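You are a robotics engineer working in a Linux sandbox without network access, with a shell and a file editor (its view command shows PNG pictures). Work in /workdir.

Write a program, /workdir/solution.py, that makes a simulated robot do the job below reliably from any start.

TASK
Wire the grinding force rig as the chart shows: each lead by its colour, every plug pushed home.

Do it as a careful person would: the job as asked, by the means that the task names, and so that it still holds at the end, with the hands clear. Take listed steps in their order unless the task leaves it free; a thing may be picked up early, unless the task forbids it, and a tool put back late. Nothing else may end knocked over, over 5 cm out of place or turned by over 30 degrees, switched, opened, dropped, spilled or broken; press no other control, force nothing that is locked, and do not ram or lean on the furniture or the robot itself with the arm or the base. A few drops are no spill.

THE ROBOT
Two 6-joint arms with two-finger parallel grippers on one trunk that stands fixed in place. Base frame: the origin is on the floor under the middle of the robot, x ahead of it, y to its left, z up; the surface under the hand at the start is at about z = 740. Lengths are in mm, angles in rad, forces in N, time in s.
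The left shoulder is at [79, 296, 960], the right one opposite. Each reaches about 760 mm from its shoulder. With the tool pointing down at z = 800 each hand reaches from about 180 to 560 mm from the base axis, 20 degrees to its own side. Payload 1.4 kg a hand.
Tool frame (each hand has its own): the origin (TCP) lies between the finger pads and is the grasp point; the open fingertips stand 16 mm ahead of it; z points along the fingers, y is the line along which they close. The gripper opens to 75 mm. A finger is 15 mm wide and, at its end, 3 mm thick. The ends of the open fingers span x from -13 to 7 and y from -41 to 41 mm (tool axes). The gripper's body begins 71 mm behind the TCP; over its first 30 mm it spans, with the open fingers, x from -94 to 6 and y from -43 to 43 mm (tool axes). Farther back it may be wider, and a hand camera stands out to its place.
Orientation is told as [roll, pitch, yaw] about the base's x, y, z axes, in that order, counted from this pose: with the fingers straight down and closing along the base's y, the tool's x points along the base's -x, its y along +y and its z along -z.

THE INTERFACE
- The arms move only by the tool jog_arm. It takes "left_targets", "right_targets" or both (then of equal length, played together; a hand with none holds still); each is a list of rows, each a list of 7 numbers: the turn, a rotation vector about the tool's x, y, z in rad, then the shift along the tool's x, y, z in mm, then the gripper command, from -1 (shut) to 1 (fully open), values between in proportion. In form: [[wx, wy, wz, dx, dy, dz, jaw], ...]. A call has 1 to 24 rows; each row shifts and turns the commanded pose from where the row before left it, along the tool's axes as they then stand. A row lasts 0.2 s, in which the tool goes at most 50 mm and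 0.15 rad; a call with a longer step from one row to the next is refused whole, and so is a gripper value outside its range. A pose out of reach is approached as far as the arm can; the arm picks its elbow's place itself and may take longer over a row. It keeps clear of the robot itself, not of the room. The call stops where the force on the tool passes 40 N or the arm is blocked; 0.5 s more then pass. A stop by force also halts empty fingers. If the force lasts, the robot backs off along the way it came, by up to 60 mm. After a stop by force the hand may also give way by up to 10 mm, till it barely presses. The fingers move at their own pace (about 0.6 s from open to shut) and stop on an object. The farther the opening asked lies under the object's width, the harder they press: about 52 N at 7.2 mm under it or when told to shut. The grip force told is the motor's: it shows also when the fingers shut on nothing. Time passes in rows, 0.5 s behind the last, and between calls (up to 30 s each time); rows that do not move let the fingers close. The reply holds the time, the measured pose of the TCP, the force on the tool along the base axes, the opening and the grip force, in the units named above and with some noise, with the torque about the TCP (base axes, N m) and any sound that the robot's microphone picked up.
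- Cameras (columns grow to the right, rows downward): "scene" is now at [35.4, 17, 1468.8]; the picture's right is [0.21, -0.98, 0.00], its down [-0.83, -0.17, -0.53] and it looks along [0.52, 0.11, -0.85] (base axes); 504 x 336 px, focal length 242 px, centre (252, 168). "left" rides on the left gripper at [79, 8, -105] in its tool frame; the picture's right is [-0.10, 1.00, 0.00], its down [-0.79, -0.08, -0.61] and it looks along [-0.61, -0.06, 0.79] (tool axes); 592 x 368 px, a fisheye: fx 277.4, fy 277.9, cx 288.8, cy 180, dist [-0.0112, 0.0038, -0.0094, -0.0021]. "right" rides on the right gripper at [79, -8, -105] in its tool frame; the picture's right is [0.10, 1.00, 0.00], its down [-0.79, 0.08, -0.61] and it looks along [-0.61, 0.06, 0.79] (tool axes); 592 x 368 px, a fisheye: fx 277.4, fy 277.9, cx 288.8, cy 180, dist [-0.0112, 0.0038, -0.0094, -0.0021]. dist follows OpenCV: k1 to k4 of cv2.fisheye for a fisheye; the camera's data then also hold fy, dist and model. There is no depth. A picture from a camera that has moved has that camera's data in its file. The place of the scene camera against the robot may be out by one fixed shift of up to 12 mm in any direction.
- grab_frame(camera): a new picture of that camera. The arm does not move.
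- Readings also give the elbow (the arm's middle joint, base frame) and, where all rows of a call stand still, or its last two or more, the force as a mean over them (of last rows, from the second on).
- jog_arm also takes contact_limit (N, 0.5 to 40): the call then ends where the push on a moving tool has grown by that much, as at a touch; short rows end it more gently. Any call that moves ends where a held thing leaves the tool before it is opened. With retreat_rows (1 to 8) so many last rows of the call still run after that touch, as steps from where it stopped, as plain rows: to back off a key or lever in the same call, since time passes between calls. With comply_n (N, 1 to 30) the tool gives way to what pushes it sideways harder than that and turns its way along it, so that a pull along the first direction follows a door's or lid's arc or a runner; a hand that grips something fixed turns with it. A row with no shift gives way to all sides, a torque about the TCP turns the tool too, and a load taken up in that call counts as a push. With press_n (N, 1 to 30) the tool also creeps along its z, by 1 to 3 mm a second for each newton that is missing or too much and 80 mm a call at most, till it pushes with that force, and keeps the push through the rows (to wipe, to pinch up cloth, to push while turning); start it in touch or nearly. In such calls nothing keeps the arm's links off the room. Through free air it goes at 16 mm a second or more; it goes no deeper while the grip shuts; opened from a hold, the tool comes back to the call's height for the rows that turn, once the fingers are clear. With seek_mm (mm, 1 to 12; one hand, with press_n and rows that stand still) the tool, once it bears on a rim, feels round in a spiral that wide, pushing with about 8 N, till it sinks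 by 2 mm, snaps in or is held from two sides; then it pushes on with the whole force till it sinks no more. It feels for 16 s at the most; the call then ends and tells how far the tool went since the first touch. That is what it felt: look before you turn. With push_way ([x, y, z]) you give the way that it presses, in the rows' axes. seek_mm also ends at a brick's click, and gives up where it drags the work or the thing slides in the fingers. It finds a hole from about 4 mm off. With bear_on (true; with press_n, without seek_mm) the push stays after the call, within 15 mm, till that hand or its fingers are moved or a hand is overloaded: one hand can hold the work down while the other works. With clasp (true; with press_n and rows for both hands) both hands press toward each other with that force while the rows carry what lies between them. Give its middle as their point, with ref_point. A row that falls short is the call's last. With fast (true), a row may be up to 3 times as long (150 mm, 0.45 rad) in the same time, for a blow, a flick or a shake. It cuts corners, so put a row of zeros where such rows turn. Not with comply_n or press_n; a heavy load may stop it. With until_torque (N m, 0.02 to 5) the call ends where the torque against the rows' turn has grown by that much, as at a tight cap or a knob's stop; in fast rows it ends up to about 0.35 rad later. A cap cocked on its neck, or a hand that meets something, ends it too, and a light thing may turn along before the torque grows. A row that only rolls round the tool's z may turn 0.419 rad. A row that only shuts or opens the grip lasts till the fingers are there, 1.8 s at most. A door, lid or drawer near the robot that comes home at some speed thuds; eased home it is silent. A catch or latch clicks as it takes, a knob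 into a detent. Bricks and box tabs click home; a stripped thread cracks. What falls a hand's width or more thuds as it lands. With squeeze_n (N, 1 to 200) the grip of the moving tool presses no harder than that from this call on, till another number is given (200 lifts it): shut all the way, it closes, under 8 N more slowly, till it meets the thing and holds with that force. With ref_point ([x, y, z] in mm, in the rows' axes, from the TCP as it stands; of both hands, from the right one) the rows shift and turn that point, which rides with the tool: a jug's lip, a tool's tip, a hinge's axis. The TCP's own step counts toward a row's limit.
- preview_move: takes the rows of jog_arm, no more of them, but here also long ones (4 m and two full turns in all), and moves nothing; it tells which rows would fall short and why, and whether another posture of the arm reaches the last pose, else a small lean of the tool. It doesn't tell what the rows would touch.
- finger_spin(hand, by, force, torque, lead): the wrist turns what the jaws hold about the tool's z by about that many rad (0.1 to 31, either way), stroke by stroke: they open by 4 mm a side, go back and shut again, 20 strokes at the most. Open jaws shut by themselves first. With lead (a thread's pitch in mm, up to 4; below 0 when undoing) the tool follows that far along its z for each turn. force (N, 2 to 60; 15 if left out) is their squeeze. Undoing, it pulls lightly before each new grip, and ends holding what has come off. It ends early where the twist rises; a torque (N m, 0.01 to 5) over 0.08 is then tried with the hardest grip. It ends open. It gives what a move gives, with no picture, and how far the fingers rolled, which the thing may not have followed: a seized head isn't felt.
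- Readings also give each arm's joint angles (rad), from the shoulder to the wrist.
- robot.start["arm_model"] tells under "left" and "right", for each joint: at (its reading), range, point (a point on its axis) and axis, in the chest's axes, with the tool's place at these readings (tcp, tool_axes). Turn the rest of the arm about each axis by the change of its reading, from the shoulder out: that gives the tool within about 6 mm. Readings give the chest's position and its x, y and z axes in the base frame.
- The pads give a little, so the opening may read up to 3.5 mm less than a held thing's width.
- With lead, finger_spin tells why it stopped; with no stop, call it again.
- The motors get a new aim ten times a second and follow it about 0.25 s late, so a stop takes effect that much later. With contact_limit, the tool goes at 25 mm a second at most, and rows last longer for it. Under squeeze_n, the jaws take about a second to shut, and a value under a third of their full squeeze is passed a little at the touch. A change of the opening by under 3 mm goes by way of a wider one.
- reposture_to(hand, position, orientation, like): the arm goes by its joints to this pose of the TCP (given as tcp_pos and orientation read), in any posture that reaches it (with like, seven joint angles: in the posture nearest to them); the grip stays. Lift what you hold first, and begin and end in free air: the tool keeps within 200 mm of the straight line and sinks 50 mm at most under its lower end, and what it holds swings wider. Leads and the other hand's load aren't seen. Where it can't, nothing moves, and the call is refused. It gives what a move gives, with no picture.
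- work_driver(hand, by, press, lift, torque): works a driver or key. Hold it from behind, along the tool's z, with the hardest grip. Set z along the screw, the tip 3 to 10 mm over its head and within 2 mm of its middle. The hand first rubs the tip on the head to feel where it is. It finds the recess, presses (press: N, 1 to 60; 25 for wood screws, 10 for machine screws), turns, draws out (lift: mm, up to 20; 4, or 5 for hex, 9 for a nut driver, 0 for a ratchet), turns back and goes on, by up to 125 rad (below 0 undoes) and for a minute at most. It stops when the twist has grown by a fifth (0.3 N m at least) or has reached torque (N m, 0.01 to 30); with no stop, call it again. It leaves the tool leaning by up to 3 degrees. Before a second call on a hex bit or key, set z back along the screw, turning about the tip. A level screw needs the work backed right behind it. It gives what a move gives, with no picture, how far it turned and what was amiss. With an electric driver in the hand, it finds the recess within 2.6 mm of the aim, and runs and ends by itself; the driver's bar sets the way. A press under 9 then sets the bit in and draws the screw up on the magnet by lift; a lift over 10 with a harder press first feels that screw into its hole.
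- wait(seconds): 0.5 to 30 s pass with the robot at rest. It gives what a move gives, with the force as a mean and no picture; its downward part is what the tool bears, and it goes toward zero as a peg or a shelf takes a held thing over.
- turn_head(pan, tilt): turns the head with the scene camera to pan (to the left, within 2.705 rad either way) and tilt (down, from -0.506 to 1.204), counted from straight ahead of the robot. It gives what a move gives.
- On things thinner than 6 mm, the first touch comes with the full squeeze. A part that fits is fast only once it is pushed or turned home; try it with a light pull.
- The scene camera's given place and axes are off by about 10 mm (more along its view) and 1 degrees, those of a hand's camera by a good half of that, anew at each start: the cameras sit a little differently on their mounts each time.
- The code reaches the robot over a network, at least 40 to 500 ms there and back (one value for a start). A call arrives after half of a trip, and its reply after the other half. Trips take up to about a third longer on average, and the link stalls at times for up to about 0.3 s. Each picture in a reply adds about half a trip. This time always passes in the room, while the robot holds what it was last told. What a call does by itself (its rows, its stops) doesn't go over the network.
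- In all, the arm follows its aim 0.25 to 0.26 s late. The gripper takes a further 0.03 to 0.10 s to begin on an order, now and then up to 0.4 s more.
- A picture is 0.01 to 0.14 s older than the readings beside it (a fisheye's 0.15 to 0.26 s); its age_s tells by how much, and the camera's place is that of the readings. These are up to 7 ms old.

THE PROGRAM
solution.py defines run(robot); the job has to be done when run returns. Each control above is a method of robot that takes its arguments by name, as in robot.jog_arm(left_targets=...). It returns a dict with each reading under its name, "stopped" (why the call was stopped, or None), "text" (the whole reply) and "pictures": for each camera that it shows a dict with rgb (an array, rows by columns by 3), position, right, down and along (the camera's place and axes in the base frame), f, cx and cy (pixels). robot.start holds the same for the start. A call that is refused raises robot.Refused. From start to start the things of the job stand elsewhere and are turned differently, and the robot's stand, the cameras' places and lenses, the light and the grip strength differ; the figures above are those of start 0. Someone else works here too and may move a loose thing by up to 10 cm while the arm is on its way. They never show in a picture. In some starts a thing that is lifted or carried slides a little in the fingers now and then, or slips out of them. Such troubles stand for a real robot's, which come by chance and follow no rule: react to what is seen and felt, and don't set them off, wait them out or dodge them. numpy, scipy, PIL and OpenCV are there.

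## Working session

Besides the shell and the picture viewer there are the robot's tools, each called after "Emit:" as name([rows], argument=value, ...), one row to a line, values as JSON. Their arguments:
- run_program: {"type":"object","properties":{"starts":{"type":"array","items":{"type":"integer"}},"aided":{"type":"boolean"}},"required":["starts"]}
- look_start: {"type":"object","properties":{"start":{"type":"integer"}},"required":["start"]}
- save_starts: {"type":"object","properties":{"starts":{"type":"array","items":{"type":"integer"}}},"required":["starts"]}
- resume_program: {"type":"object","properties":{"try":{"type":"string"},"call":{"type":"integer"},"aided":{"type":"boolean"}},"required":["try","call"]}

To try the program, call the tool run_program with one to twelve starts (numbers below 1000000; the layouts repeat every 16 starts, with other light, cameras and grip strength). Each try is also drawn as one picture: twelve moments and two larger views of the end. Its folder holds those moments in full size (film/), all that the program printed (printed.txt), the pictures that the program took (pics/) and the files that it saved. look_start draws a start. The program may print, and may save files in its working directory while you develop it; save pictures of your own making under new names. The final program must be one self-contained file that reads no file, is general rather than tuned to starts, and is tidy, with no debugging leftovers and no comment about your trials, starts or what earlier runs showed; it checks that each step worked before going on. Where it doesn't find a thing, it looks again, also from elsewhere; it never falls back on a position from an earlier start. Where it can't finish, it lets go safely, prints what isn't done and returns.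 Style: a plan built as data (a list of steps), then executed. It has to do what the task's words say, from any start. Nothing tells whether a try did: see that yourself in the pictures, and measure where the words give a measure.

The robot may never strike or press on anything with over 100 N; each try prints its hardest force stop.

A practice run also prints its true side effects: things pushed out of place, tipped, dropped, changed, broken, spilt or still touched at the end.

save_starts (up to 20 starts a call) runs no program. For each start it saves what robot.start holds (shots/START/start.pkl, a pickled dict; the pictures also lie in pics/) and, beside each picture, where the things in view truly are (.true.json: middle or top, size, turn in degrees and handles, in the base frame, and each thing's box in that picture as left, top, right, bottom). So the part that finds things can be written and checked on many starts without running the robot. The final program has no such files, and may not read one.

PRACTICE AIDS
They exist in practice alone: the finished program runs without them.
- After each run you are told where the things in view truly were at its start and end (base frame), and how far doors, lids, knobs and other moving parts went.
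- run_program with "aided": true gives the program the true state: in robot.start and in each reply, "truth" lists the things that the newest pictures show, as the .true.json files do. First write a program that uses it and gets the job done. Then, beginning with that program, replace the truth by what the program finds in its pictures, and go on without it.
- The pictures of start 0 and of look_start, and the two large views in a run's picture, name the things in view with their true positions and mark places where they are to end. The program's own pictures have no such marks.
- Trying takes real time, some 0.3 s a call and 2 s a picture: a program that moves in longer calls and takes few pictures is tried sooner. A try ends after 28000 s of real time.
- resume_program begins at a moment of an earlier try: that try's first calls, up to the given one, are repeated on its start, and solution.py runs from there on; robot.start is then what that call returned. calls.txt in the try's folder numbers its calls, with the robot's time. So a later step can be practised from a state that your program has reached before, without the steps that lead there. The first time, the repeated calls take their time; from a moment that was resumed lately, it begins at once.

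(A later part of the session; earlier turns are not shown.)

```bash
cd /workdir && cat src/p5_leads.py; sed -n 1,230p src/p6_job.py
```

```text
# ---------------------------------------------------------------- finding leads

BARREL_RADIUS, BARREL_HALF, PIN_TIP, BOOT_END = 6.0, 15.0, 25.0, 25.0  # a plug, from its barrel's middle
LYING_Z = TABLE + BARREL_RADIUS
PITCH = 0.65  # swung this far forward, the fingers bring a plug home without meeting the panel
SHORTEST_LEAD, LONGEST_LEAD = 280.0, 410.0
NEAREST_EDGE, FARTHEST_EDGE = 200.0, 260.0  # where the bench may begin
FAINT, PLAIN = 0.42, 0.58  # scores of a plug that is just made out, and of one beyond doubt
YAWS = np.linspace(-np.pi, np.pi, 48, endpoint=False)
AHEAD = np.array([heading(yaw) for yaw in YAWS])

Plug = namedtuple("Plug", "centre yaw score covered", defaults=[False])


def colour_share(rgb, colour):
    """From 0 to 1: how much of each pixel has this strong colour, whatever the light on it."""
    red, green, blue = np.moveaxis(rgb, -1, 0)
    excess, full = {
        "red": (red - np.maximum(1.5 * green - 0.5 * blue, blue), 0.62),
        "green": (green - np.maximum(red, blue), 0.42),
        "blue": (blue - np.maximum(red, green), 0.42),
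        "yellow": (np.minimum(red, 1.3 * green) - blue - np.maximum(green - red, 0), 0.62),
    }[colour]
    return np.clip(excess / (rgb.max(-1) + 12) / full, 0, 1)


def cylinder(centre, axis, radius, start, end):
    """Points on both rims of a cylinder."""
    side = unit(np.cross(axis, UP + [0.01, 0, 0]))
    angles = np.linspace(0, 2 * np.pi, 20, endpoint=False)[:, None]
    rim = centre + radius * (np.cos(angles) * side + np.sin(angles) * np.cross(side, axis))
    return np.vstack([rim + start * axis, rim + end * axis])


class Bench:
    """A hand camera's picture laid flat on the bench, as a map of each lead's colour."""

    def __init__(self, view, rig, middle, reach, step=1.0):
        self.view, self.step = view, step
        self.corner = np.array([middle[0] - reach, middle[1] - reach, LYING_Z])
        steps = np.arange(0, 2 * reach, step)
        points = plane_grid(self.corner, heading(0), heading(np.pi / 2), steps, steps)
        covered = cv2.dilate(np.maximum(rig.hidden(view), view.fingers()), np.ones((7, 7)))
        self.seen = view.shows(points) & (view.sample(points, covered) < 0.5)
        self.rgb = view.sample(points)
        self.maps = {colour: colour_share(self.rgb, colour) * self.seen for colour in CHART if colour != "white"}
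        self.maps["white"] = self.white_share() * (points[..., 0] > self.front_edge() + 6)
        self.hanging = {colour: rig.socket(socket) for socket, colour in rig.plugged.items()}
        self.covers = {colour: self.cover(colour) for colour in CHART}

    def front_edge(self):
        """The x of the bench's front edge: the last long, sharp line across the picture near the robot."""
        xs, ys = np.arange(NEAREST_EDGE, FARTHEST_EDGE), np.arange(-200, 200, 4)
        points = plane_grid(self.view.place * [0, 1, 0] + TABLE * UP, heading(0), rightward(0), xs, ys)
        light, shown = np.log(self.view.sample(points).mean(-1) + 15), self.view.shows(points)
        shown = shown[:, 4:] & shown[:, :-4]
        sharp = (abs(light[:, 4:] - light[:, :-4]) > 0.12) & shown
        return xs[2:-2][sharp.sum(0) > np.maximum(0.6 * shown.sum(0), 12)].max(initial=NEAREST_EDGE)

    def white_share(self):
        """White is what is narrow and much lighter than the bench on both sides of it."""
        grey = self.rgb.min(-1) + 6
        plain = (self.seen & (grey > 0.6 * self.rgb.max(-1))).astype(np.float32)
        light, weight = (cv2.GaussianBlur(image, (0, 0), 12 / self.step) for image in (grey * plain, plain))
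        bench = np.where(plain > 0, grey, light / (weight + 1e-6))
        bench = cv2.resize(bench, None, fx=0.5, fy=0.5, interpolation=cv2.INTER_AREA).clip(0, 255).astype(np.uint8)
        disc = cv2.getStructuringElement(cv2.MORPH_ELLIPSE, (int(13 / self.step) | 1,) * 2)
        opened = cv2.morphologyEx(bench, cv2.MORPH_OPEN, disc)
        bench = np.maximum(cv2.medianBlur(bench, int(22 / self.step) | 1), opened)
        excess = (grey / np.maximum(cv2.resize(bench, grey.shape[::-1]), 25) - 1) * plain
        top = cv2.dilate(cv2.GaussianBlur(excess, (0, 0), 1.0 / self.step), np.ones((int(7 / self.step) | 1,) * 2))
        return np.clip((excess / np.maximum(top, 0.4) - 0.25) / 0.5, 0, 1)

    def cover(self, colour):
        """Mask of where a lead may be. A plugged one hangs in the air, nearer to the camera than the map has it."""
        _, labels, stats, _ = cv2.connectedComponentsWithStats((self.maps[colour] > 0.5).astype(np.uint8))
        large = stats[:, cv2.CC_STAT_AREA] * self.step ** 2 > (110 if colour == "white" else 20)
        mask = (large[labels] & (labels > 0)).astype(np.uint8)
        heights = np.arange(0, 38 if colour in self.hanging else 1, 3)
        nadir, scales = self.cells(self.view.place), 1 - heights / (self.view.place[2] - LYING_Z)
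        return np.max([cv2.warpAffine(mask, np.c_[k * np.eye(2), (1 - k) * nadir], mask.shape) for k in scales], 0)

    def others(self, colour, among=CHART):
        return np.max([self.covers[other] * (other != colour and other in among) for other in CHART], 0)

    def cells(self, points):
        return (points[..., :2] - self.corner[:2]) / self.step

    def at(self, image, points, outside=0):
        """Values of a map at a two-dimensional array of points."""
        columns, rows = np.moveaxis(self.cells(points).astype(np.float32), -1, 0)
        return cv2.remap(np.asarray(image, np.float32), columns, rows, cv2.INTER_LINEAR, borderValue=outside)

    def silhouette(self, centre, yaw):
        """Outlines, in cells, of the barrel and the boot of a plug that lies there."""
        place = self.view.place
        for shape in ((BARREL_RADIUS, -BARREL_HALF, BARREL_HALF), (3.5, -BOOT_END, -BARREL_HALF)):
            rays = cylinder(centre, heading(yaw), *shape) - place
            yield self.cells(place + rays * (LYING_Z - place[2]) / rays[:, 2:])

    def fit_plug(self, colour, centre, yaw):
        """The plug whose outline fits best near this guess; its score tells how well."""
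        half = int(56 / self.step)
        corner = np.round(self.cells(centre)).astype(int) - half
        shape = (2 * half + 1,) * 2
        columns, rows = np.meshgrid(*(np.arange(shape[0], dtype=np.float32) + np.float32(c) for c in corner))
        share, seen = (cv2.remap(image.astype(np.float32), columns, rows, cv2.INTER_NEAREST)
                       for image in (self.maps[colour], self.seen))
        gain = share - 0.1 - 0.4 * seen

        def mask(x):
            barrel, boot = self.silhouette(centre + [x[0], x[1], 0], yaw + x[2] / 20)
            return np.maximum(outline(barrel, corner, shape), outline(boot, corner, shape))

        x = minimize(lambda x: -(mask(x) * gain).sum(), np.zeros(3), method="Nelder-Mead",
                     options={"initial_simplex": np.vstack([np.zeros(3), 3 * np.eye(3)]), "xatol": 0.1, "fatol": 1e9}).x
        inside = mask(x)
        rim = cv2.dilate(inside, np.ones((int(6 / self.step) * 2 + 1,) * 2)) - inside
        score = (inside * share).sum() / (inside.sum() + 1) - (rim * (share + 0.5 - 0.5 * seen)).sum() / (rim.sum() + 1)
        return Plug(centre + [x[0], x[1], 0], wrap(yaw + x[2] / 20), score)

    def clutter(self, colour, spot, yaw, opening, radius, ahead):
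        """Area (mm2) of other cables at a part of a lead, where the fingers would catch them."""
        along, across = np.arange(-16, ahead + 1.0), np.arange(-opening / 2 - 4, opening / 2 + 4.1)
        points = plane_grid(spot, rightward(yaw), heading(yaw), across, along)
        own = self.at(self.maps[colour], points) * (abs(across) > radius + 5.5)
        return (np.maximum(self.at(self.others(colour), points), own) > 0.5).sum()

    def room(self, taken):
        """Map of the distance to a mask."""
        return np.minimum(cv2.distanceTransform((taken == 0).astype(np.uint8), cv2.DIST_L2, 3), 1000) * self.step

    def headroom(self, colour, spots):
        """For each of a row of spots, how far aside of it the nearest other lead hangs."""
        return self.at(self.room(self.others(colour, self.hanging)), spots[None], 1000)[0]

    def runs_under(self, colour, corner, along, back):
        """Whether a lead meets both sides of a device's corner, in line with a way under it and not round it."""
        steps = np.arange(134.0)[:, None]
        lines = np.array([steps * along, steps * back, (along + back) * (14 - steps / 3)]) - 14 * (along + back)
        at_front, at_side, round_it = self.at(self.maps[colour], corner + lines) > 0.5
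        if round_it.any() or not at_front.any() or not at_side.any():
            return False
        u, v = np.median(steps[at_front]), np.median(steps[at_side])
        return u * v - 14 * (u + v) > 8 * np.hypot(u, v)

    def beyond(self, colour, spot, reach):
        """Mask of a lead but for its part within reach of a spot."""
        (rows, columns), (column, row) = np.indices(self.seen.shape), self.cells(spot)
        return (self.maps[colour] > 0.5) & (np.hypot(columns - column, rows - row) * self.step > reach)

    def peaks(self, colour, blur, spacing):
        """Spots where a colour lies thickest, the thickest first."""
        thick = cv2.GaussianBlur(self.maps[colour].astype(np.float32), (0, 0), blur / self.step)
        cells = np.argwhere((thick > 0.42) & (thick == cv2.dilate(thick, np.ones((int(spacing / self.step),) * 2))))
        return [self.corner + np.array([column, row, 0]) * self.step
                for row, column in sorted(cells, key=lambda cell: -thick[tuple(cell)])]

    def round_about(self, colour, spot, forward, sideways):
        """Mean of a colour over a pattern of points, for each of the pattern's turns about a spot."""
        spokes = [AHEAD * f + np.cross(AHEAD, UP) * s for f in forward for s in sideways]
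        return self.at(self.maps[colour], spot + np.stack(spokes, 1)).mean(1)

    def cable(self, colour, spot, yaw):
        """A cable's course from a spot on, followed in steps of 6 mm and across short gaps."""
        course, lost = [spot], 0
        while lost < 6 and len(course) < 75:
            fits = self.round_about(colour, course[-1], (4, 8, 12), (-1.5, 0, 1.5)) - 0.25 * wrap(YAWS - yaw) ** 2
            yaw = YAWS[fits.argmax()]
            course.append(course[-1] + 6 * heading(yaw))
            lost = 0 if fits.max() > 0.3 else lost + 1
        return np.array(course[:len(course) - lost])

    def tail(self, colour, plug):
        """The cable's course from a plug on."""
        return self.cable(colour, plug.centre - BOOT_END * heading(plug.yaw), plug.yaw + np.pi)

    def courses(self, colour):
        """The stretches of a lead's cable that are in view."""
        found = []
        for spot in self.peaks(colour, 2.0, 20)[:20]:
            if spot[0] > NEAREST_EDGE and all(apart(course, spot).min() > 10 for course in found):
                yaw = YAWS[self.round_about(colour, spot, (-12, -6, 6, 12), (-1, 1)).argmax()]
                found.append(np.vstack([self.cable(colour, spot, yaw + np.pi)[:0:-1], self.cable(colour, spot, yaw)]))
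        return [course for course in found if len(course) > 10]

    def plug_at(self, colour, spot):
        """The plug that a thick spot would be; it scores less where the colour runs on ahead, or no cable behind."""
        fits = (self.round_about(colour, spot, (-12, -6, 6, 12), (-3, 3))
                + self.round_about(colour, spot, (-25, -30, -35, -40), (-1, 1))
                - self.round_about(colour, spot, (32, 37, 42), (-1, 1))
                - self.round_about(colour, spot, (-8, 0, 8), (-12, 12)))
        plug = self.fit_plug(colour, spot, YAWS[fits.argmax()])
        ahead, across = heading(plug.yaw), rightward(plug.yaw)
        onward = self.round_about(colour, plug.centre + BARREL_HALF * ahead, (15, 19, 23), (0,))
        top = plane_grid(plug.centre, across, ahead, np.arange(-4, 5), np.arange(-20, 12))
        tail = self.tail(colour, plug)
        bare = len(tail) < 6 and self.shows(tail[-1], 12)
        score = plug.score - 0.2 * onward[abs(wrap(YAWS - plug.yaw)) < 1].max() - 0.15 * bare
        return plug._replace(score=score, covered=self.at(self.others(colour), top).mean() > 0.06)

    def plugs(self, colour):
        """The loose plugs of a colour, the clearest first."""
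        found = []
        for spot in self.peaks(colour, 5.5, 25)[:6]:
            plug = self.plug_at(colour, spot)
            clear = plug.score > (PLAIN if self.behind_own_end(colour, plug) else FAINT)
            if clear and plug.centre[0] > NEAREST_EDGE and all(apart(plug.centre, old.centre) > 14 for old in found):
                found.append(plug)
        return sorted(found, key=lambda plug: -plug.score)

    def behind_own_end(self, colour, plug):
        """Whether the lead's plugged end, which looks thick from near by, stands in the line of sight."""
        if colour not in self.hanging:
            return False
        point, yaw = self.hanging[colour]
        end = point - np.arange(0, 81, 10)[:, None] * heading(yaw) - self.view.place
        return np.linalg.norm(np.cross(end, unit(plug.centre - self.view.place)), axis=1).min() < 25

    def shows(self, spot, reach=30):
        steps = np.linspace(-reach, reach, 7)
        return self.at(self.seen, plane_grid(spot, heading(0), rightward(0), steps, steps)).mean() > 0.95


class Hold(namedtuple("Hold", "centre pitch")):
    """A plug in the fingers: its barrel's middle in the tool frame, and the hand's pitch at which it is level."""

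    @property
    def axis(self):
        return attitude(0, self.pitch)[0]

    @property
    def tip(self):
        return self.centre + PIN_TIP * self.axis

    def pose(self, tip, yaw, roll=0.0, nod=0.0):
        rot = attitude(yaw, self.pitch + nod, roll)
        return tip - rot @ self.tip, rot

    def as_seen(self, view):
        """The hold that this picture shows: from the top of the barrel's front rim and from its rear rim."""
        place, axes = view.arm.camera_mount(view.arm.errors)
        upward, shifts = attitude(0, self.pitch)[2], np.arange(-7, 7.01, 0.25)

        def edge(along, radius, angles):
            spokes = np.cos(angles)[:, None] * upward + np.sin(angles)[:, None] * [0, 1, 0]
            centres = self.centre + along * self.axis + shifts[:, None, None] * upward - place
            inner, outer = (np.log(view.sample(view.place + (centres + r * spokes) @ axes @ view.axes.T) + 15)
                            for r in (radius - 0.8, radius + 0.8))
            contrast = np.linalg.norm(2 * (inner - outer) - (inner - outer).mean(-1, keepdims=True), axis=-1)
            return np.sort(contrast, 1)[:, :len(angles) * 2 // 3].mean(1) - 0.003 * shifts ** 2

        top, beside_cable = np.linspace(-0.85, 0.85, 13), np.pi + np.outer([-1, 1], np.linspace(0.3, 1.1, 8)).ravel()
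        pitches = self.pitch - np.arctan2(shifts[:, None] - shifts, 2 * BARREL_HALF)
        scores = (edge(BARREL_HALF, BARREL_RADIUS, top)[:, None]
                  + edge(-BARREL_HALF, BARREL_RADIUS + 1, top) + edge(-BARREL_HALF, BARREL_RADIUS + 1, beside_cable)
                  - 20 * (pitches - PITCH) ** 2 - 11 * (pitches - self.pitch) ** 2)
        front, rear = np.unravel_index(scores.argmax(), scores.shape)
        print('   hold', shifts[front], shifts[rear], round(scores.max(), 2)) #D
        if scores.max() < 0.45:
            raise Trouble("the plug does not sit in the fingers")
        return Hold(self.centre + (shifts[front] + shifts[rear]) / 2 * upward, pitches[front, rear])


def seated(view, point, yaw, colour):
    """Whether this picture shows a plug of this colour in the socket at that point."""
    barrel = view.sample(plane_grid(point, rightward(yaw), -heading(yaw), np.arange(-8, 9), np.arange(8, 28, 2)))
    if colour == "white":
        share = (barrel.min(-1) > 0.75 * barrel.max(-1)) & (barrel.min(-1) > 0.8 * np.median(view.rgb))
    else:
        share = colour_share(barrel, colour) > 0.4
    ring = ring_near(view, point, yaw, 4) #D
    print('   seated', colour, round(share.mean(), 2), round(view.ring_score, 2)) #D
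    return share.mean() > 0.25 and ring_near(view, point, yaw, 4) is None


# ---------------------------------------------------------------- the job

FINGERTIP = np.array([5.5, 0.0, 16.0])  # the fingers' rear corner, which is lowest when they are swung forward
PLUG_WIDTH = 11.8                       # the opening read with a barrel in the fingers
EMPTY_WIDTH = 0.7                       # and the most that is read with nothing in them
DEPTH_HOME = 10.0                       # how deep the pin goes
PUSHES = (6, 8.5, 10.5, 12)             # a harder push would slide the device
ROCKING = ((0, 0), (1, 0), (0, 1), (-1, 0), (0, -1), (1, 0), (0, 0), (0, 0))
# Places over the left half of the bench from which to look for the devices; mirrored for the right arm.
LOOKOUTS = ((360, 350, 930), (360, 100, 930), (400, 230, 910), (400, 0, 920), (400, 450, 910), (300, 230, 940))

Grasp = namedtuple("Grasp", "yaw pitch roll opening")
Pinch = namedtuple("Pinch", "cost spot yaw reach grasp")
Step = namedtuple("Step", "action arguments tries")


def grasp_pose(spot, grasp, height=0.0):
    """The hand's pose with its fingertips this far over the bench, on either side of a spot."""
    rot = attitude(grasp.yaw, grasp.pitch, grasp.roll)
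    upward = attitude(grasp.yaw, 0, grasp.roll) @ -UP
    lowest = TABLE + height + (grasp.opening / 2 + 2) * abs(np.sin(grasp.roll))
    corner = spot - 6.5 * heading(grasp.yaw) + upward * (lowest - spot[2]) / upward[2]
    return corner - rot @ FINGERTIP, rot


def side_for(sockets):
    return next(side for side, devices in DEVICES_OF.items() if all(device in devices for device, _ in sockets))


class Job:
    """The steps of the plan, and what they know of the bench."""

    def __init__(self, robot):
        self.robot = robot
        self.arms = {side: Arm(robot, side) for side in DEVICES_OF}
        self.rig = Rig()
        self.loose = {colour: [] for colour in CHART}
        self.lengths = dict.fromkeys(CHART, SHORTEST_LEAD)
        self.misses, self.shifts = dict.fromkeys(CHART, 0), dict.fromkeys(CHART, 0)  # since a lead's last plug went in
        self.gripped = []
        self.touch_height = 0.0
        self.parked, self.surveyed, self.doubtful, self.pinned = set(), set(), set(), set()

    def free_sockets(self, colour):
        return [socket for socket in CHART[colour] if socket not in self.rig.plugged]

    # ------------------------------------------------------------ getting about

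    def clearance(self, poses, opening, hold=None):
        points = hand_points(opening)
        if hold:
            points = np.vstack([points, hold.tip, cylinder(hold.centre, hold.axis, BARREL_RADIUS, -15, 15)[::5]])
        return self.rig.distance(np.array([p + points @ rot.T for p, rot in poses])).min()

    def way_to(self, arm, goal, hold=None, low=False):
        """The lowest way to a pose that keeps clear of the rig, over the cables unless told to stay low; or None."""
        start, opening = arm.pose, max(arm.opening, arm.width)
        needed = min(15.0, self.clearance([start, goal], opening, hold) - 3)
        ways = [(0, 815), (40, 815), (0, 850), (40, 850)] + [(80, 830), (0, 930), (80, 930)] * (arm.opening > 0)
        if low or apart(start[0], goal[0]) < 60 or min(start[0][2], goal[0][2]) > 815:
            ways.insert(0, (0, 0))
        best = None
        for back, height in ways:
            way = [(np.array([p[0] - back, p[1], max(p[2], height)]), rot) for p, rot in (start, goal)] + [goal]
            between = [(p0 + (p1 - p0) * k, turn(turn_between(rot0, rot1) * k) @ rot0)
                       for (p0, rot0), (p1, rot1) in zip([start] + way, way) for k in np.linspace(0.1, 1, 10)]
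            room = self.clearance(between, opening, hold)
            better = (best is None or room > best[0]) and not any(arm.meets_trunk(*pose, -6) for pose in between[10:])
            if better and all(arm.solve(*pose, exact=False) is not None for pose in between[9::5]):
                best = room, way
                if room >= needed:
                    break
        if best is None or best[0] < min(needed, 3):
            return None
        return [pose for pose, last in zip(best[1], [start] + best[1])
                if pose is goal or np.linalg.norm(pose[0] - last[0]) + 99 * np.linalg.norm(pose[1] - last[1]) > 4]

    def can_go(self, arm, pose, room):
        return self.clearance([pose], arm.opening) > room and arm.solve(*pose) is not None and self.way_to(arm, pose)

    def travel(self, arm, goal, hold=None, rest=1, low=False):
        laden = arm.opening == 0
        if arm.cut_short and not laden:
            arm.start_afresh()
        way = self.way_to(arm, goal, hold, low)
        if not way:
            raise Trouble(f"no clear way for the {arm.side} arm")
        arm.go(*way, rest=rest, step=15 if low else 25 if laden else 40)
        if not laden and arm.astray:
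            print('   ASTRAY', arm.command[0] - arm.reading[0], goal[0], self.robot.n, file=self.robot.out) #D
            arm.start_afresh()
            raise Trouble(f"the {arm.side} arm did not get to {np.round(goal[0])}")

    def park(self, side):
        arm = self.arms[side]
        if side not in self.parked:
            self.travel(arm, (np.array([200.0, arm.sign * 560, 1000]), attitude(arm.sign * 0.9, 0.3)), rest=0)
            self.parked.add(side)

    def use(self, side):
        """An arm to work with, the other being out of its way."""
        self.park("left" if side == "right" else "right")
        self.parked.discard(side)
        return self.arms[side]

    def put_down(self, arm, spot, grasp, height=45, low=False):
        self.travel(arm, grasp_pose(spot, grasp, height), rest=0, low=low)
        arm.go(grasp_pose(spot, grasp, max(self.touch_height + 1, 3)), step=12)
        arm.set_opening(grasp.opening + 4)
        arm.go(grasp_pose(spot, grasp, 50), rest=0, step=15)

    def let_go(self, arm):
        """If the hand is shut, put what it holds back where it lay, and open it."""
        try:
            if arm.opening == 0 and arm.width > EMPTY_WIDTH:
                self.put_down(arm, *self.gripped[-1])
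        finally:
            if arm.opening == 0:
                arm.set_opening(26.0)

    # ------------------------------------------------------------ looking at the rig

    def look_at(self, arm, device, swing, rise, pitch, roll=0.0):
        """A picture of a device's front, from swing to its left and from rise above; None if out of reach."""
        middle, yaw = on_front(self.rig.poses[device], 0.0), self.rig.poses[device][2] / 2
        rot = attitude(yaw + 1.25 * swing, pitch, roll)
        arm.opening = 75.0
        for distance in (250, 290, 340):
            camera = middle + distance * (np.sin(rise) * UP - np.cos(rise) * heading(yaw + swing))
            pose = camera - rot @ arm.mount[0], rot
            if self.can_go(arm, pose, 30):
                self.travel(arm, pose)
                return arm.look()
        return None

    def scan(self, arm):
        """Pictures of the row of devices from well above, one after the other."""
        arm.opening = 75.0
        for x, y, z in LOOKOUTS:
            pose = np.array([x, arm.sign * y, z], float), attitude(0, 0.6)
            if self.can_go(arm, pose, 20):
                self.travel(arm, pose)
                yield arm.look()

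    def survey(self, side):
        """Find this arm's devices and calibrate the arm on their sockets."""
        arm, rig, devices, views = self.use(side), self.rig, DEVICES_OF[side], []

        def calibrate():
            sightings = [seen for view in views for seen in rig.sightings(view) if seen.device in rig.poses]
            if not sightings:
                raise Trouble("no socket is to be seen")
            others = {device: pose for device, pose in rig.poses.items() if device not in devices and self.surveyed}
            misfit = rig.calibrate(arm, sightings, find_fingertips(views), sorted({seen.device for seen in sightings}))
            rig.poses.update(others)
            return sightings, misfit

        for view in self.scan(arm):
            views.append(view)
            for seen in rig.sightings(view):
                if seen.device not in rig.poses:
                    rig.place_roughly(seen)
            if len(views) > 1 and set(devices) <= set(rig.poses):
                break
        else:
            raise Trouble("not found: " + ", ".join(sorted(set(devices) - set(rig.poses))))
        for device in devices:
            calibrate()
            for angles in ((0.65, 0.55, 0.45, -0.25), (0, 0.36, 0.75, 0), (-0.65, 0.5, 0.6, 0.25))[::-arm.sign]:
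                views += filter(None, [self.look_at(arm, device, *angles)])
        sightings, misfit = calibrate()
        print(side, len(views), len(sightings), np.round(np.sort(misfit)[[len(misfit)//2,-3,-2,-1]], 2), rig.poses) #D
        self.robot.extra.append((side, arm.errors.copy(), {k: v.copy() for k, v in rig.poses.items()})) #D
        if np.median(misfit) > 1.0:
            raise Trouble(f"the {side} arm's pictures do not agree")
        probe = [seen for seen in sightings if seen.device == "heat probe"]
        if "heat probe" in devices and probe:
            rig.face(sorted(probe, key=lambda seen: apart(seen.view.place, rig.poses["heat probe"]))[:4])
        self.doubtful |= {seen.device for seen, off in zip(sightings, misfit) if off > 5 and seen.device in devices}
        self.surveyed.add(side)

    def relocate(self, arm, device):
        """Find a device again that may have been moved: from near by, else from above first."""
        rig, before = self.rig, self.rig.poses[device]
        free = sum((device, label) not in rig.plugged for label in RIG[device].sockets)
        print('   relocate', device) #D

        def whole(views):
            return (seen for view in views if view for seen in rig.sightings(view)
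                    if seen.device == device and len(seen.offsets) == free)

        def close_looks():
            return list(whole(self.look_at(arm, device, swing, 0.55, 0.55) for swing in (0.45, 0, -0.45)))

        if free:
            sightings = close_looks()
            first = next(whole(self.scan(arm)), None) if len(sightings) < 2 else None
            if first:
                rig.place_roughly(first)
                sightings = close_looks()
            if len(sightings) > 1:
                rig.follow(sightings, (30.0, 30.0, 0.2))
            if len(sightings) < 2 or max(map(rig.misplaced, sightings)) > 6:
                rig.poses[device] = before
                raise Trouble(f"the {device} is not found again")
            if free == 1:
                rig.face(sightings)
        print('   moved', rig.poses[device] - before) #D
        self.doubtful.discard(device)

    def inspect(self, side):
        """Check that each plug on this arm's side still sits in its socket."""
        arm = self.use(side)
        for device in DEVICES_OF[side]:
            unseen = [socket for socket, colour in self.rig.plugged.items()
                      if socket[0] == device and side_for(CHART[colour]) == side]
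            for angles in ((0, 0.7, 0.2), (0.4, 0.6, 0.35), (-0.4, 0.6, 0.35)):
                view = self.look_at(arm, device, *angles) if unseen else None
                if view:
                    unseen = [socket for socket in unseen
                              if not seated(view, *self.rig.socket(socket), self.rig.plugged[socket])]
            for socket in unseen:
                print('   UNSEATED', socket) #D
                del self.rig.plugged[socket]
                self.doubtful.add(device)

    # ------------------------------------------------------------ looking at the leads
```

```bash
cd /workdir && sed -n 230,701p src/p6_job.py
```

```text
    def plugs_on(self, bench, colour):
        """The plugs in view that may be a lead's loose ends."""
        if not self.free_sockets(colour):
            return []
        anchor = self.anchor(colour)
        return [plug for plug in bench.plugs(colour) if anchor is None or apart(plug.centre, anchor) < LONGEST_LEAD]

    def look_down(self, arm, spot, height=225):
        """Look at the bench round a spot from above, and note the plugs there."""
        arm.opening = 75.0
        outward = bearing(spot - arm.chain.points[0])
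        for nearer, share, higher, pitch in product((0, 50, 100, 170), (0.4, 0.9), (0, 40, 80), (0.1, 0.3, 0.5)):
            rot = attitude(share * outward, pitch)
            camera = spot - nearer * heading(outward)
            camera += (height + higher) * (UP - heading(share * outward) / np.tan(1.28 - pitch))
            pose = camera - rot @ arm.mount[0], rot
            if self.can_go(arm, pose, 20):
                self.travel(arm, pose)
                break
        else:
            raise Trouble(f"the {arm.side} arm cannot look at {np.round(spot)}")
        view = arm.look()
        self.doubtful |= {seen.device for seen in self.rig.sightings(view)
                          if seen.device in DEVICES_OF[arm.side] and self.rig.misplaced(seen) > 10}
        bench = Bench(view, self.rig, spot, 260.0, 1.2)
        for colour, known in self.loose.items():
            out_of_sight = [plug for plug in known if not bench.shows(plug.centre)]
            plugs = sorted(self.plugs_on(bench, colour) + out_of_sight, key=lambda plug: -plug.score)
            self.loose[colour] = [plug for k, plug in enumerate(plugs)
                                  if all(apart(plug.centre, other.centre) > 30 for other in plugs[:k])]
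        return bench

    def search(self, side):
        """Look over this arm's side of the bench for the leads."""
        arm = self.use(side)
        for y in (20, 250, 470):
            self.look_down(arm, np.array([340.0, arm.sign * y, LYING_Z]), 250)
        for colour, plugs in self.loose.items():
            if len(plugs) > 1:
                self.lengths[colour] = np.clip(apart(plugs[0].centre, plugs[1].centre), SHORTEST_LEAD, LONGEST_LEAD)
        print({c: [(p.centre[:2].round().tolist(), round(np.degrees(p.yaw)), round(float(p.score), 2)) for p in l] for c, l in self.loose.items()}) #D

    def forget(self, colour, gone):
        self.loose[colour] = [plug for plug in self.loose[colour] if apart(plug.centre, gone.centre) > 30]

    def anchor(self, colour):
        """Where a lead's cable leaves its plugged end, if it has one."""
        for socket in CHART[colour]:
            if socket in self.rig.plugged:
                point, yaw = self.rig.socket(socket)
                return point - 40 * heading(yaw)
        return None

    def find(self, arm, colour):
        """Look from place to place for a loose end of a lead; a hidden plug is guessed from its cable."""
        middle, courses = np.mean([self.rig.socket(socket)[0] for socket in CHART[colour]], 0), []
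        for x, aside in ((380, 0), (380, -200), (380, 200), (470, -120), (470, 120), (280, 0), (380, -400), (380, 400)):
            bench = self.look_down(arm, np.array([x, np.clip(middle[1] + aside, -560, 560), LYING_Z]), 250)
            if self.loose[colour]:
                return
            courses += bench.courses(colour)
        if not courses:
            raise Trouble(f"the {colour} lead is not found")
        course, anchor = max(courses, key=len), self.anchor(colour)
        course = max((course, course[::-1]), key=lambda way: apart(way[-1], middle if anchor is None else anchor))
        yaw = bearing(course[-1] - course[-4])
        self.loose[colour] = [Plug(course[-1] + BOOT_END * heading(yaw), yaw, 0.0)]

    def examine(self, arm, colour, guess):
        """A close look at a plug: the bench round it, and the plug as it lies now.

        That is None if it is gone, and has a score of 0 if the cable ends there but no plug shows.
        """
        for _ in range(3):
            self.forget(colour, guess)
            bench = self.look_down(arm, guess.centre)
            near = [plug for plug in self.plugs_on(bench, colour) if apart(plug.centre, guess.centre) < 160]
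            if not near:
                break
            plug = min(near, key=lambda plug: apart(plug.centre, guess.centre) - 150 * min(plug.score, 0.7))
            if apart(plug.centre, guess.centre) < (70 if bench.shows(plug.centre) else 15):
                return bench, plug
            guess = plug
        self.forget(colour, guess)
        faint = bench.plug_at(colour, guess.centre)
        if faint.score > FAINT and apart(faint.centre, guess.centre) < 10:
            return bench, faint
        onward = bench.cable(colour, guess.centre - BOOT_END * heading(guess.yaw), guess.yaw)
        return bench, guess._replace(score=0.0) if len(bench.tail(colour, guess)) > 8 > len(onward) - 2 else None

    def check_free(self, colour):
        """Look whether a device stands on a lead. Pulling at it would drag the device along, so it is left alone."""
        rig, plugs = self.rig, self.loose[colour][:2]
        line = np.linspace(plugs[0].centre, plugs[1].centre, 60) if len(plugs) == 2 else None
        if line is None or rig.distance(line).min() > 5:
            return
        nearest = line[rig.distance(line).argmin()]
        device, end = min(product(rig.poses, (-1, 1)), key=lambda corner: apart(rig.corner(*corner)[0], nearest))
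        corner, along, back = rig.corner(device, end)
        if self.look_down(self.use(side_for(CHART[colour])), corner).runs_under(colour, corner, along, back):
            print(f"The {device} stands on the {colour} lead, which has to be freed by hand.")
            print('PINNED', colour, device, file=self.robot.out) #D
            self.pinned.add(colour)

    # ------------------------------------------------------------ taking and shifting

    def fits(self, arm, spot, grasp, room=4.0):
        poses = [grasp_pose(spot, grasp, height) for height in (0, 38)]
        return self.clearance(poses, grasp.opening) > room and all(arm.solve(*pose) is not None for pose in poses)

    def choose_grasp(self, arm, bench, colour, plug, patient):
        """A grasp from which the plug can go straight into its socket, or None."""
        print('   clutter', [bench.clutter(colour, plug.centre, plug.yaw, o, 7, 24) for o in (26, 23, 20)], bench.headroom(colour, bench.tail(colour, plug)[:7]).min(), plug.covered) #D
        if plug.score == 0 or patient and bench.headroom(colour, bench.tail(colour, plug)[:7]).min() < 3:
            return None
        for opening in (26, 23, 20):
            if bench.clutter(colour, plug.centre, plug.yaw, opening, 7, 24) <= (8 if patient else 60):
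                for room, roll in product((9, 5), (0, 0.12, -0.12, 0.22, -0.22)):
                    if self.fits(arm, plug.centre, Grasp(plug.yaw, PITCH, roll, opening), room):
                        return Grasp(plug.yaw, PITCH, roll, opening)
        return None

    def close_on(self, arm, spot, grasp, width):
        """Set the fingertips down on the bench on either side of a spot and shut them on a thing this wide.

        A rolled hand stands on one finger, so it is set down again when they are nearly shut.
        """
        down = attitude(grasp.yaw, 0, grasp.roll) @ UP
        self.gripped.append((spot, grasp))
        arm.go(grasp_pose(spot, grasp, 27), rest=0)

        def lower(opening, *steps):
            p, rot = grasp_pose(spot, grasp._replace(opening=opening))
            return arm.creep(FINGERTIP, p + rot @ FINGERTIP, down, *steps)[0]

        lower(grasp.opening, (20, 14, 8))
        in_air = arm.force
        for opening, gaps in [(grasp.opening, (4, 1))] + [(width + 5, (1,))] * bool(grasp.roll):
            if opening != arm.opening:
                arm.set_opening(opening)
            for gap in (*gaps, -2, -4.5, -7):
                short = lower(opening, (gap,), gap + 3)
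                if short > (1.2 if gap < 0 else 3.5) or (in_air - arm.force) @ down > 9:
                    break
            print('   down', 0, 0, round(short + gap, 1), gap, arm.force, arm.command[0] - arm.reading[0], in_air[2]) #D
            self.touch_height = short + gap
            if self.touch_height > 9:
                arm.go(grasp_pose(spot, grasp, 38), rest=0)
                raise Trouble("the fingers do not get down to the bench")
        arm.set_opening(0.0)

    def take(self, arm, colour, plug, grasp):
        """Pick a plug up by its barrel and return how it sits in the fingers."""
        arm.opening = grasp.opening
        self.travel(arm, grasp_pose(plug.centre, grasp, 38))
        near = Bench(arm.look(), self.rig, plug.centre, 90.0, 0.7).fit_plug(colour, plug.centre, plug.yaw)
        shift, turned = near.centre - plug.centre, wrap(near.yaw - plug.yaw)
        along, aside = shift @ heading(plug.yaw), shift @ rightward(plug.yaw)
        print('   near', round(along, 1), round(aside, 1), round(np.degrees(turned), 1), near.score) #D
        if near.score < 0.35 or abs(along) > 16 or abs(aside) > 8 or abs(turned) > 0.2:
            # The hand's own shadow can hide a plug, so a second look from above is believed.
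            if self.misses[colour] == 1:
                raise Trouble(f"the {colour} plug is not seen where it was")
            along = aside = turned = 0.0
        spot = plug.centre + 0.15 * along * heading(plug.yaw) + aside * rightward(plug.yaw)
        grasp = grasp._replace(yaw=plug.yaw + turned / 2)
        self.close_on(arm, spot, grasp, PLUG_WIDTH)
        p, rot = arm.pose
        level = unit(rot.T @ heading(grasp.yaw) * [1, 0, 1])
        centre = spot + ((p + rot @ FINGERTIP)[2] + 0.5 - TABLE) * UP * (grasp.roll == 0)
        hold = Hold(rot.T @ (centre - p) * [1, 0, 1], np.arctan2(level[2], -level[0]))
        self.check_grip(arm, colour)
        arm.go(grasp_pose(spot, grasp, 40), step=10)
        self.check_grip(arm, colour)
        self.robot.extra.append(('hold', len(self.robot.log), colour, tuple(hold), arm.width)) #D
        return hold.as_seen(arm.look())

    def check_grip(self, arm, colour):
        if abs(arm.width - PLUG_WIDTH) > 1.5:
            raise Trouble(f"the fingers do not hold the {colour} plug's barrel (opening {arm.width} mm)")

    def pinches(self, arm, bench, colour, plug):
        """The ways to pinch a lead's end, by its barrel or its cable; best near the plug but past hanging leads."""
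        course = bench.tail(colour, plug)[:int(min(self.lengths[colour] - 130, 190) / 6)]
        crossed = bench.headroom(colour, course) < 3
        parts = [(0, plug.centre, plug.yaw, (26, 22), 7, 24)] if plug.score > 0 else []
        parts += [(k, course[k], bearing(course[k - 2] - course[k + 2]), (28, 22, 16), 3, 14)
                  for k in range(4, len(course) - 2, 2)]
        for k, spot, yaw, openings, *size in parts:
            reach = BOOT_END + 6 * k if k else 0.0
            cost, opening = min((3 * bench.clutter(colour, spot, yaw, opening, *size) + 2 * (openings[0] - opening),
                                 opening) for opening in openings)
            cost += reach / 4 + 60 * crossed[k:].any() + 30 * sum(apart(spot, old) < 15 for old, _ in self.gripped[-4:])
            for about in (0, np.pi):
                for room, roll, pitch in product((10, 5), (0, 0.15, -0.15, 0.3, -0.3, 0.45, -0.45), (0.0, 0.35, 0.65)):
                    grasp = Grasp(wrap(yaw + about), pitch, roll, opening)
                    if abs(grasp.yaw) < 2.9 and self.fits(arm, spot, grasp, room):
                        yield Pinch(cost + 70 * abs(roll) + 6 * (10 - room) + 20 * pitch, spot, yaw, reach, grasp)
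                        break

    def places(self, bench, colour, plug, pinch):
        """Where the plug might be laid free, with the pinch's new spot and its turn; the best first."""
        anchor, steps = self.anchor(colour), np.arange(-210, 211, 15.0)
        targets = plane_grid(plug.centre, heading(0), rightward(0), steps, steps)
        room = bench.room(bench.others(colour) | ~bench.seen)
        own_room = bench.room(bench.beyond(colour, plug.centre, pinch.reach + 60))
        stretches = (room, np.linspace(-max(pinch.reach, 45), 20, 8)), (own_room, (-15, 20))
        distance, options = self.rig.distance(targets), []
        far_enough = min(40 * self.shifts[colour], 140)  # a lead that keeps springing back is drawn ever farther
        for spin in np.linspace(-2.0, 2.0, 11):
            yaw = pinch.yaw + spin
            spots = targets - pinch.reach * heading(yaw)
            free, own = (np.min([bench.at(image, targets + along * heading(yaw)) for along in lengths], 0)
                         for image, lengths in stretches)
            move = apart(spots, pinch.spot) + 45 * abs(spin)
            cost = (move + 3 * np.maximum(far_enough - move, 0) + 1.5 * np.maximum(100 - distance, 0)
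                    + 3 * np.maximum(25 - own, 0) + 5 * np.maximum(35 - free, 0) + 20 * np.maximum(17 - free, 0))
            allowed = ((np.minimum(targets[..., 0] - 25, spots[..., 0]) > FARTHEST_EDGE - 5)
                       & (distance > 55) & (apart(targets, plug.centre) + 60 * abs(spin) > 40))
            if pinch.reach:
                # A plug trails behind the pinch, the more so the more cable there is between them.
                askew = abs(wrap(bearing(plug.centre - spots) - yaw))
                cost += 60 * askew
                allowed &= (askew < 40 / pinch.reach) & (apart(spots, plug.centre) > 1.25 * pinch.reach)
            if anchor is not None:
                tether = max(self.lengths[colour] - pinch.reach - 70, apart(pinch.spot, anchor))
                allowed &= apart(spots, anchor) < tether
                cost += 40 * np.maximum(abs(wrap(bearing(spots - anchor) - yaw)) - 0.8, 0) * (pinch.reach == 0)
            options += [(*option, spin) for option in zip(cost[allowed], targets[allowed], spots[allowed])]
        return sorted(options, key=lambda option: option[0])

    def plan_shift(self, arm, bench, wide, colour, plug):
        """The cheapest pinch and place after which the plug can be taken."""
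        bench = max((bench, wide), key=lambda view: min(len(view.tail(colour, plug)), 24))
        ways = []
        for pinch in sorted(self.pinches(arm, bench, colour, plug), key=lambda pinch: pinch.cost)[:10]:
            for cost, target, new, spin in self.places(wide, colour, plug, pinch)[:400]:
                yaw, laid = wrap(pinch.yaw + spin), pinch.grasp._replace(yaw=pinch.grasp.yaw + spin)
                if ways and pinch.cost + cost / 4 > ways[-1][0]:
                    break
                if (abs(yaw) < 2.1 and self.fits(arm, new, laid, 10)
                        and self.fits(arm, target, Grasp(yaw, PITCH, 0, 26), 20)
                        and self.fits(arm, target, Grasp(yaw + 0.3 * np.sign(yaw), PITCH, 0, 26))):
                    ways.append((pinch.cost + cost / 4, pinch, new, laid, Plug(target, yaw, 0.5)))
                    break
        if not ways:
            raise Trouble(f"there is no way to lay the {colour} plug free")
        print('   SHIFT', colour, ways[-1], 'call', self.robot.n) #D
        return ways[-1][1:]

    def shift(self, arm, bench, colour, plug):
        """Draw a lead's end out to where its plug can be taken."""
        wide = self.look_down(arm, np.array([min(plug.centre[0], 370.0), plug.centre[1], LYING_Z]), 300)
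        pinch, new, laid, expected = self.plan_shift(arm, bench, wide, colour, plug)
        arm.opening = pinch.grasp.opening
        self.travel(arm, grasp_pose(pinch.spot, pinch.grasp, 45), rest=0)
        self.close_on(arm, pinch.spot, pinch.grasp, 5 if pinch.reach else PLUG_WIDTH)
        print('   width', arm.width) #D
        if arm.width < EMPTY_WIDTH:
            raise Trouble(f"the fingers missed the {colour} lead")
        height = 18 if wide.headroom(colour, np.linspace(pinch.spot, new, 30)).min() > 20 else 55
        arm.go(grasp_pose(pinch.spot, pinch.grasp, height), rest=0, step=12)
        arm.look() #D
        self.shifts[colour] += 1
        self.forget(colour, plug)
        self.loose[colour].insert(0, expected)
        self.put_down(arm, new, laid, height, low=True)

    # ------------------------------------------------------------ plugging in

    def sight_socket(self, arm, hold, socket, roll, gap):
        """Hold the plug this far before its socket and look; return the ring's place and the hold as seen."""
        device, label = socket
        camera = arm.camera_mount(arm.errors)[0]
        for aside in (0, 4, -4):
            point, yaw = self.rig.socket(socket)
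            ring = hold.tip + gap * hold.axis
            aside += camera[1] * (1 - np.linalg.norm(ring - camera) / np.linalg.norm(hold.centre - camera))
            goal = point - aside * attitude(yaw, hold.pitch, roll)[:, 1] - 4 * UP
            self.travel(arm, hold.pose(goal - (gap + 6) * heading(yaw), yaw, roll), hold, rest=0)
            arm.creep(hold.tip, goal, heading(yaw), (gap + 3, gap))
            self.check_grip(arm, self.colour_of(socket))
            view = arm.look()
            self.robot.extra.append(('aim', len(self.robot.log) - 1, socket, gap, point, yaw)) #D
            hold = hold.as_seen(view)
            pixel = ring_near(view, point, yaw, 7)
            print('   ring score', round(view.ring_score, 2)) #D
            sightings = [seen for seen in self.rig.sightings(view)
                         if seen.device == device and self.rig.misplaced(seen) < 8]
            if pixel is not None:
                sightings.append(Sighting(view, device, np.array([RIG[device].sockets[label]], float), pixel[None]))
            if sightings:
                self.rig.follow(sightings)
            if pixel is not None:
                point, yaw = self.rig.socket(socket)
                print('   ring', view.on_plane(pixel, point, heading(yaw)) - point, point - self.robot.extra[-1][4]) #D
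                return view.on_plane(pixel, point, heading(yaw)), hold
        self.doubtful.add(device)
        raise Trouble(f"socket {label} of the {device} is not where it was")

    @staticmethod
    def colour_of(socket):
        return next(colour for colour, sockets in CHART.items() if socket in sockets)

    def push_home(self, arm, hold, point, yaw, roll):
        """Feed the pin in and rock the plug under a growing push; True once it is fast, else it is drawn out again."""
        inward = heading(yaw)

        def depth():
            return (arm.where(hold.tip) - point) @ inward

        def pushing(depth, force, swing=0.0, nod=0.0):
            q = arm.aim(*hold.pose(point + depth * inward, yaw + 0.07 * swing, roll, 0.06 * nod), arm.slack)
            return q + arm.lead_for(q, force * inward, hold.tip)

        def state(): #D
            d = arm.where(hold.tip) - point #D
            return np.array([d @ inward, d @ rightward(yaw), d[2]]), arm.width #D
        short, aside = arm.creep(hold.tip, point, inward, (26, 17, 11, 7.5, 4.5))
        print('   before', *state()) #D
        if short > 5 or aside > 4:
            raise Trouble("something holds the plug back")
        arm.snapped = False
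        arm.creep(hold.tip, point, inward, (2, -0.5, -3))
        print('   in', *state()) #D
        home = DEPTH_HOME
        for force in PUSHES:
            if arm.snapped or depth() > home + 8 or arm.width < PLUG_WIDTH - 1.5 or force > 9 and depth() < 3:
                break
            reached = min(depth() + 1, home)
            arm.trace([pushing(reached, force, *rock) for rock in ROCKING])
            if force == PUSHES[0]:
                home = np.clip(depth() + 4, DEPTH_HOME, DEPTH_HOME + 8)
            print('   push', force, *state()) #D
        reached = depth() - 2
        arm.trace([pushing(reached, force) for force in (5, 2, 0, 0)])
        print('   rest', *state()) #D
        if arm.snapped:
            return True
        arm.look() #D
        arm.trace([pushing(reached - 2 * k, -1, *rock) for k, rock in enumerate(ROCKING)])
        print('   out', *state()) #D
        if depth() > home - 3:
            arm.trace([pushing(depth(), 0)] * 2)
            return True
        return False

    def plug_in(self, arm, hold, colour, socket):
        """Put the held plug into its socket, let go and see that it stays."""
        point, yaw = self.rig.socket(socket)
        roll = max((0, 0.15, -0.15, 0.3, -0.3), key=lambda roll: min(8, self.clearance(
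            [hold.pose(point + depth * heading(yaw), yaw, roll) for depth in (-60, -25, 10)], 24)) - abs(roll))
        for gap in (80, 68, 56):
            if arm.solve(*hold.pose(point - (gap + 10) * heading(yaw), yaw, roll)) is not None:
                hold = self.sight_socket(arm, hold, socket, roll, gap)[1]
                break
        for aside, above in ((0, 0), (0, 0), (0, 1.8), (0, -1.8), (1.8, 0), (-1.8, 0)):
            point, hold = self.sight_socket(arm, hold, socket, roll, 42)
            yaw = self.rig.socket(socket)[1]
            if abs(hold.pitch - PITCH - 0.04) > 0.15:
                raise Trouble(f"the {colour} plug has turned in the fingers")
            if self.push_home(arm, hold, point + aside * rightward(yaw) + above * UP, yaw, roll):
                break
        else:
            raise Trouble(f"the {colour} plug does not go in")
        arm.set_opening(24.0)
        p, rot = arm.pose
        arm.go((p + 25 * UP - 4 * heading(yaw), rot), (p + 55 * UP - 25 * heading(yaw), rot), step=15)
        self.robot.extra.append(('home', len(self.robot.log), socket, colour, point, yaw)) #D
        if not seated(arm.look(), point, yaw, colour):
            raise Trouble(f"the {colour} plug did not stay in")
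        self.rig.plugged[socket] = colour

    def pairings(self, colour):
        """Each loose end with its socket; first the one whose move drags or, worse, pushes the other end least."""
        sockets = self.free_sockets(colour)
        plugs = sorted(self.loose[colour][:len(sockets)], key=lambda plug: -plug.centre[1])
        if len(plugs) == 1:
            return [(plugs[0], sockets[0 if np.sin(plugs[0].yaw) > 0 else -1])]

        def disturbance(end):
            point, yaw = self.rig.socket(sockets[end])
            span = apart(point - 120 * heading(yaw), plugs[1 - end].centre)
            return max(0.4 * (span - 0.9 * self.lengths[colour]), 0.7 * self.lengths[colour] - span)

        return [(plugs[end], sockets[end]) for end in sorted(range(len(plugs)), key=disturbance)]

    def connect(self, colour):
        """Plug in one more end of a lead, shifting it first if it cannot be taken as it lies."""
        if not self.free_sockets(colour):
            return
        arm, shifts = self.use(side_for(CHART[colour])), 0
        for _ in range(6):
            for device in self.doubtful & set(DEVICES_OF[arm.side]):
                self.relocate(arm, device)
            if not self.loose[colour]:
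                self.find(arm, colour)
            blocked = []
            for guess, socket in self.pairings(colour):
                bench, plug = self.examine(arm, colour, guess)
                if plug is None or self.doubtful & set(DEVICES_OF[arm.side]):
                    continue
                print(colour, socket, plug.centre, round(np.degrees(plug.yaw)), plug.score, 'call', self.robot.n, 'pic', len(self.robot.log) - 1) #D
                grasp = self.choose_grasp(arm, bench, colour, plug, patient=shifts < 3)
                if grasp and (shifts or self.misses[colour] % 3 < 2):
                    self.misses[colour] += 1
                    hold = self.take(arm, colour, plug, grasp)
                    self.plug_in(arm, hold, colour, socket)
                    self.drag(colour, plug, socket)
                    self.misses[colour] = self.shifts[colour] = 0
                    return
                blocked.append((bench, plug))
            if blocked:
                bench, plug = blocked[(shifts + self.misses[colour]) % len(blocked)]
                shifts += 1
                self.shift(arm, bench, colour, plug)
        raise Trouble(f"no end of the {colour} lead can be taken")

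    def drag(self, colour, taken, socket):
        """Forget a plug that has been taken, and guess where it will drag the lead's other end."""
        point, yaw = self.rig.socket(socket)
        held = (point - 110 * heading(yaw)) * [1, 1, 0] + LYING_Z * UP
        reach = 0.9 * self.lengths[colour]
        self.forget(colour, taken)
        self.loose[colour] = [
            plug._replace(centre=held + unit(plug.centre - held) * min(apart(plug.centre, held), reach))
            for plug in self.loose[colour][:len(self.free_sockets(colour))]]

    # ------------------------------------------------------------ the plan

    def wiring_plan(self):
        """A step for each plug still loose.

        Leads near the devices go first, before other cables hang over them; those with a covered plug go last.
        """
        def rank(colour):
            plugs = self.loose[colour][:2]
            return any(plug.covered for plug in plugs), -np.mean([plug.centre[0] for plug in plugs] or [0])

        colours = [colour for colour in CHART if side_for(CHART[colour]) in self.surveyed and colour not in self.pinned]
        return [Step(self.connect, (colour,), 4)
                for colour in sorted(colours, key=rank) for _ in self.free_sockets(colour)]

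    def execute(self, plan):
        """Do each step; after one that fails, empty the hands and try it again."""
        for action, arguments, tries in plan:
            for _ in range(tries):
                try:
                    action(*arguments)
                    break
                except (Trouble, self.robot.Refused) as trouble:
                    print(f"{action.__name__} {' '.join(arguments)}: {trouble}")
                    print('TROUBLE', action.__name__, arguments, trouble, file=self.robot.out) #D
                    for arm in self.arms.values():
                        with suppress(Trouble, self.robot.Refused):
                            self.let_go(arm)


def run(robot):
    job = Job(robot)
    job.execute([Step(action, (side,), 3) for side in DEVICES_OF for action in (job.survey, job.search)]
                + [Step(job.check_free, (colour,), 2) for colour in CHART])
    for _ in range(3):  # a plug that is left over, or found loose at the inspection, goes into the next plan
        plan = job.wiring_plan()
        if plan:
            job.execute(plan + [Step(job.inspect, (side,), 2) for side in sorted(job.surveyed)])
    job.execute([Step(job.park, (side,), 3) for side in DEVICES_OF])
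    for colour in CHART:
        for device, label in job.free_sockets(colour):
            print(f"Not done: the {colour} lead is not in socket {label} of the {device}.")
            print('NOT DONE', colour, device, label, file=robot.out) #D
```

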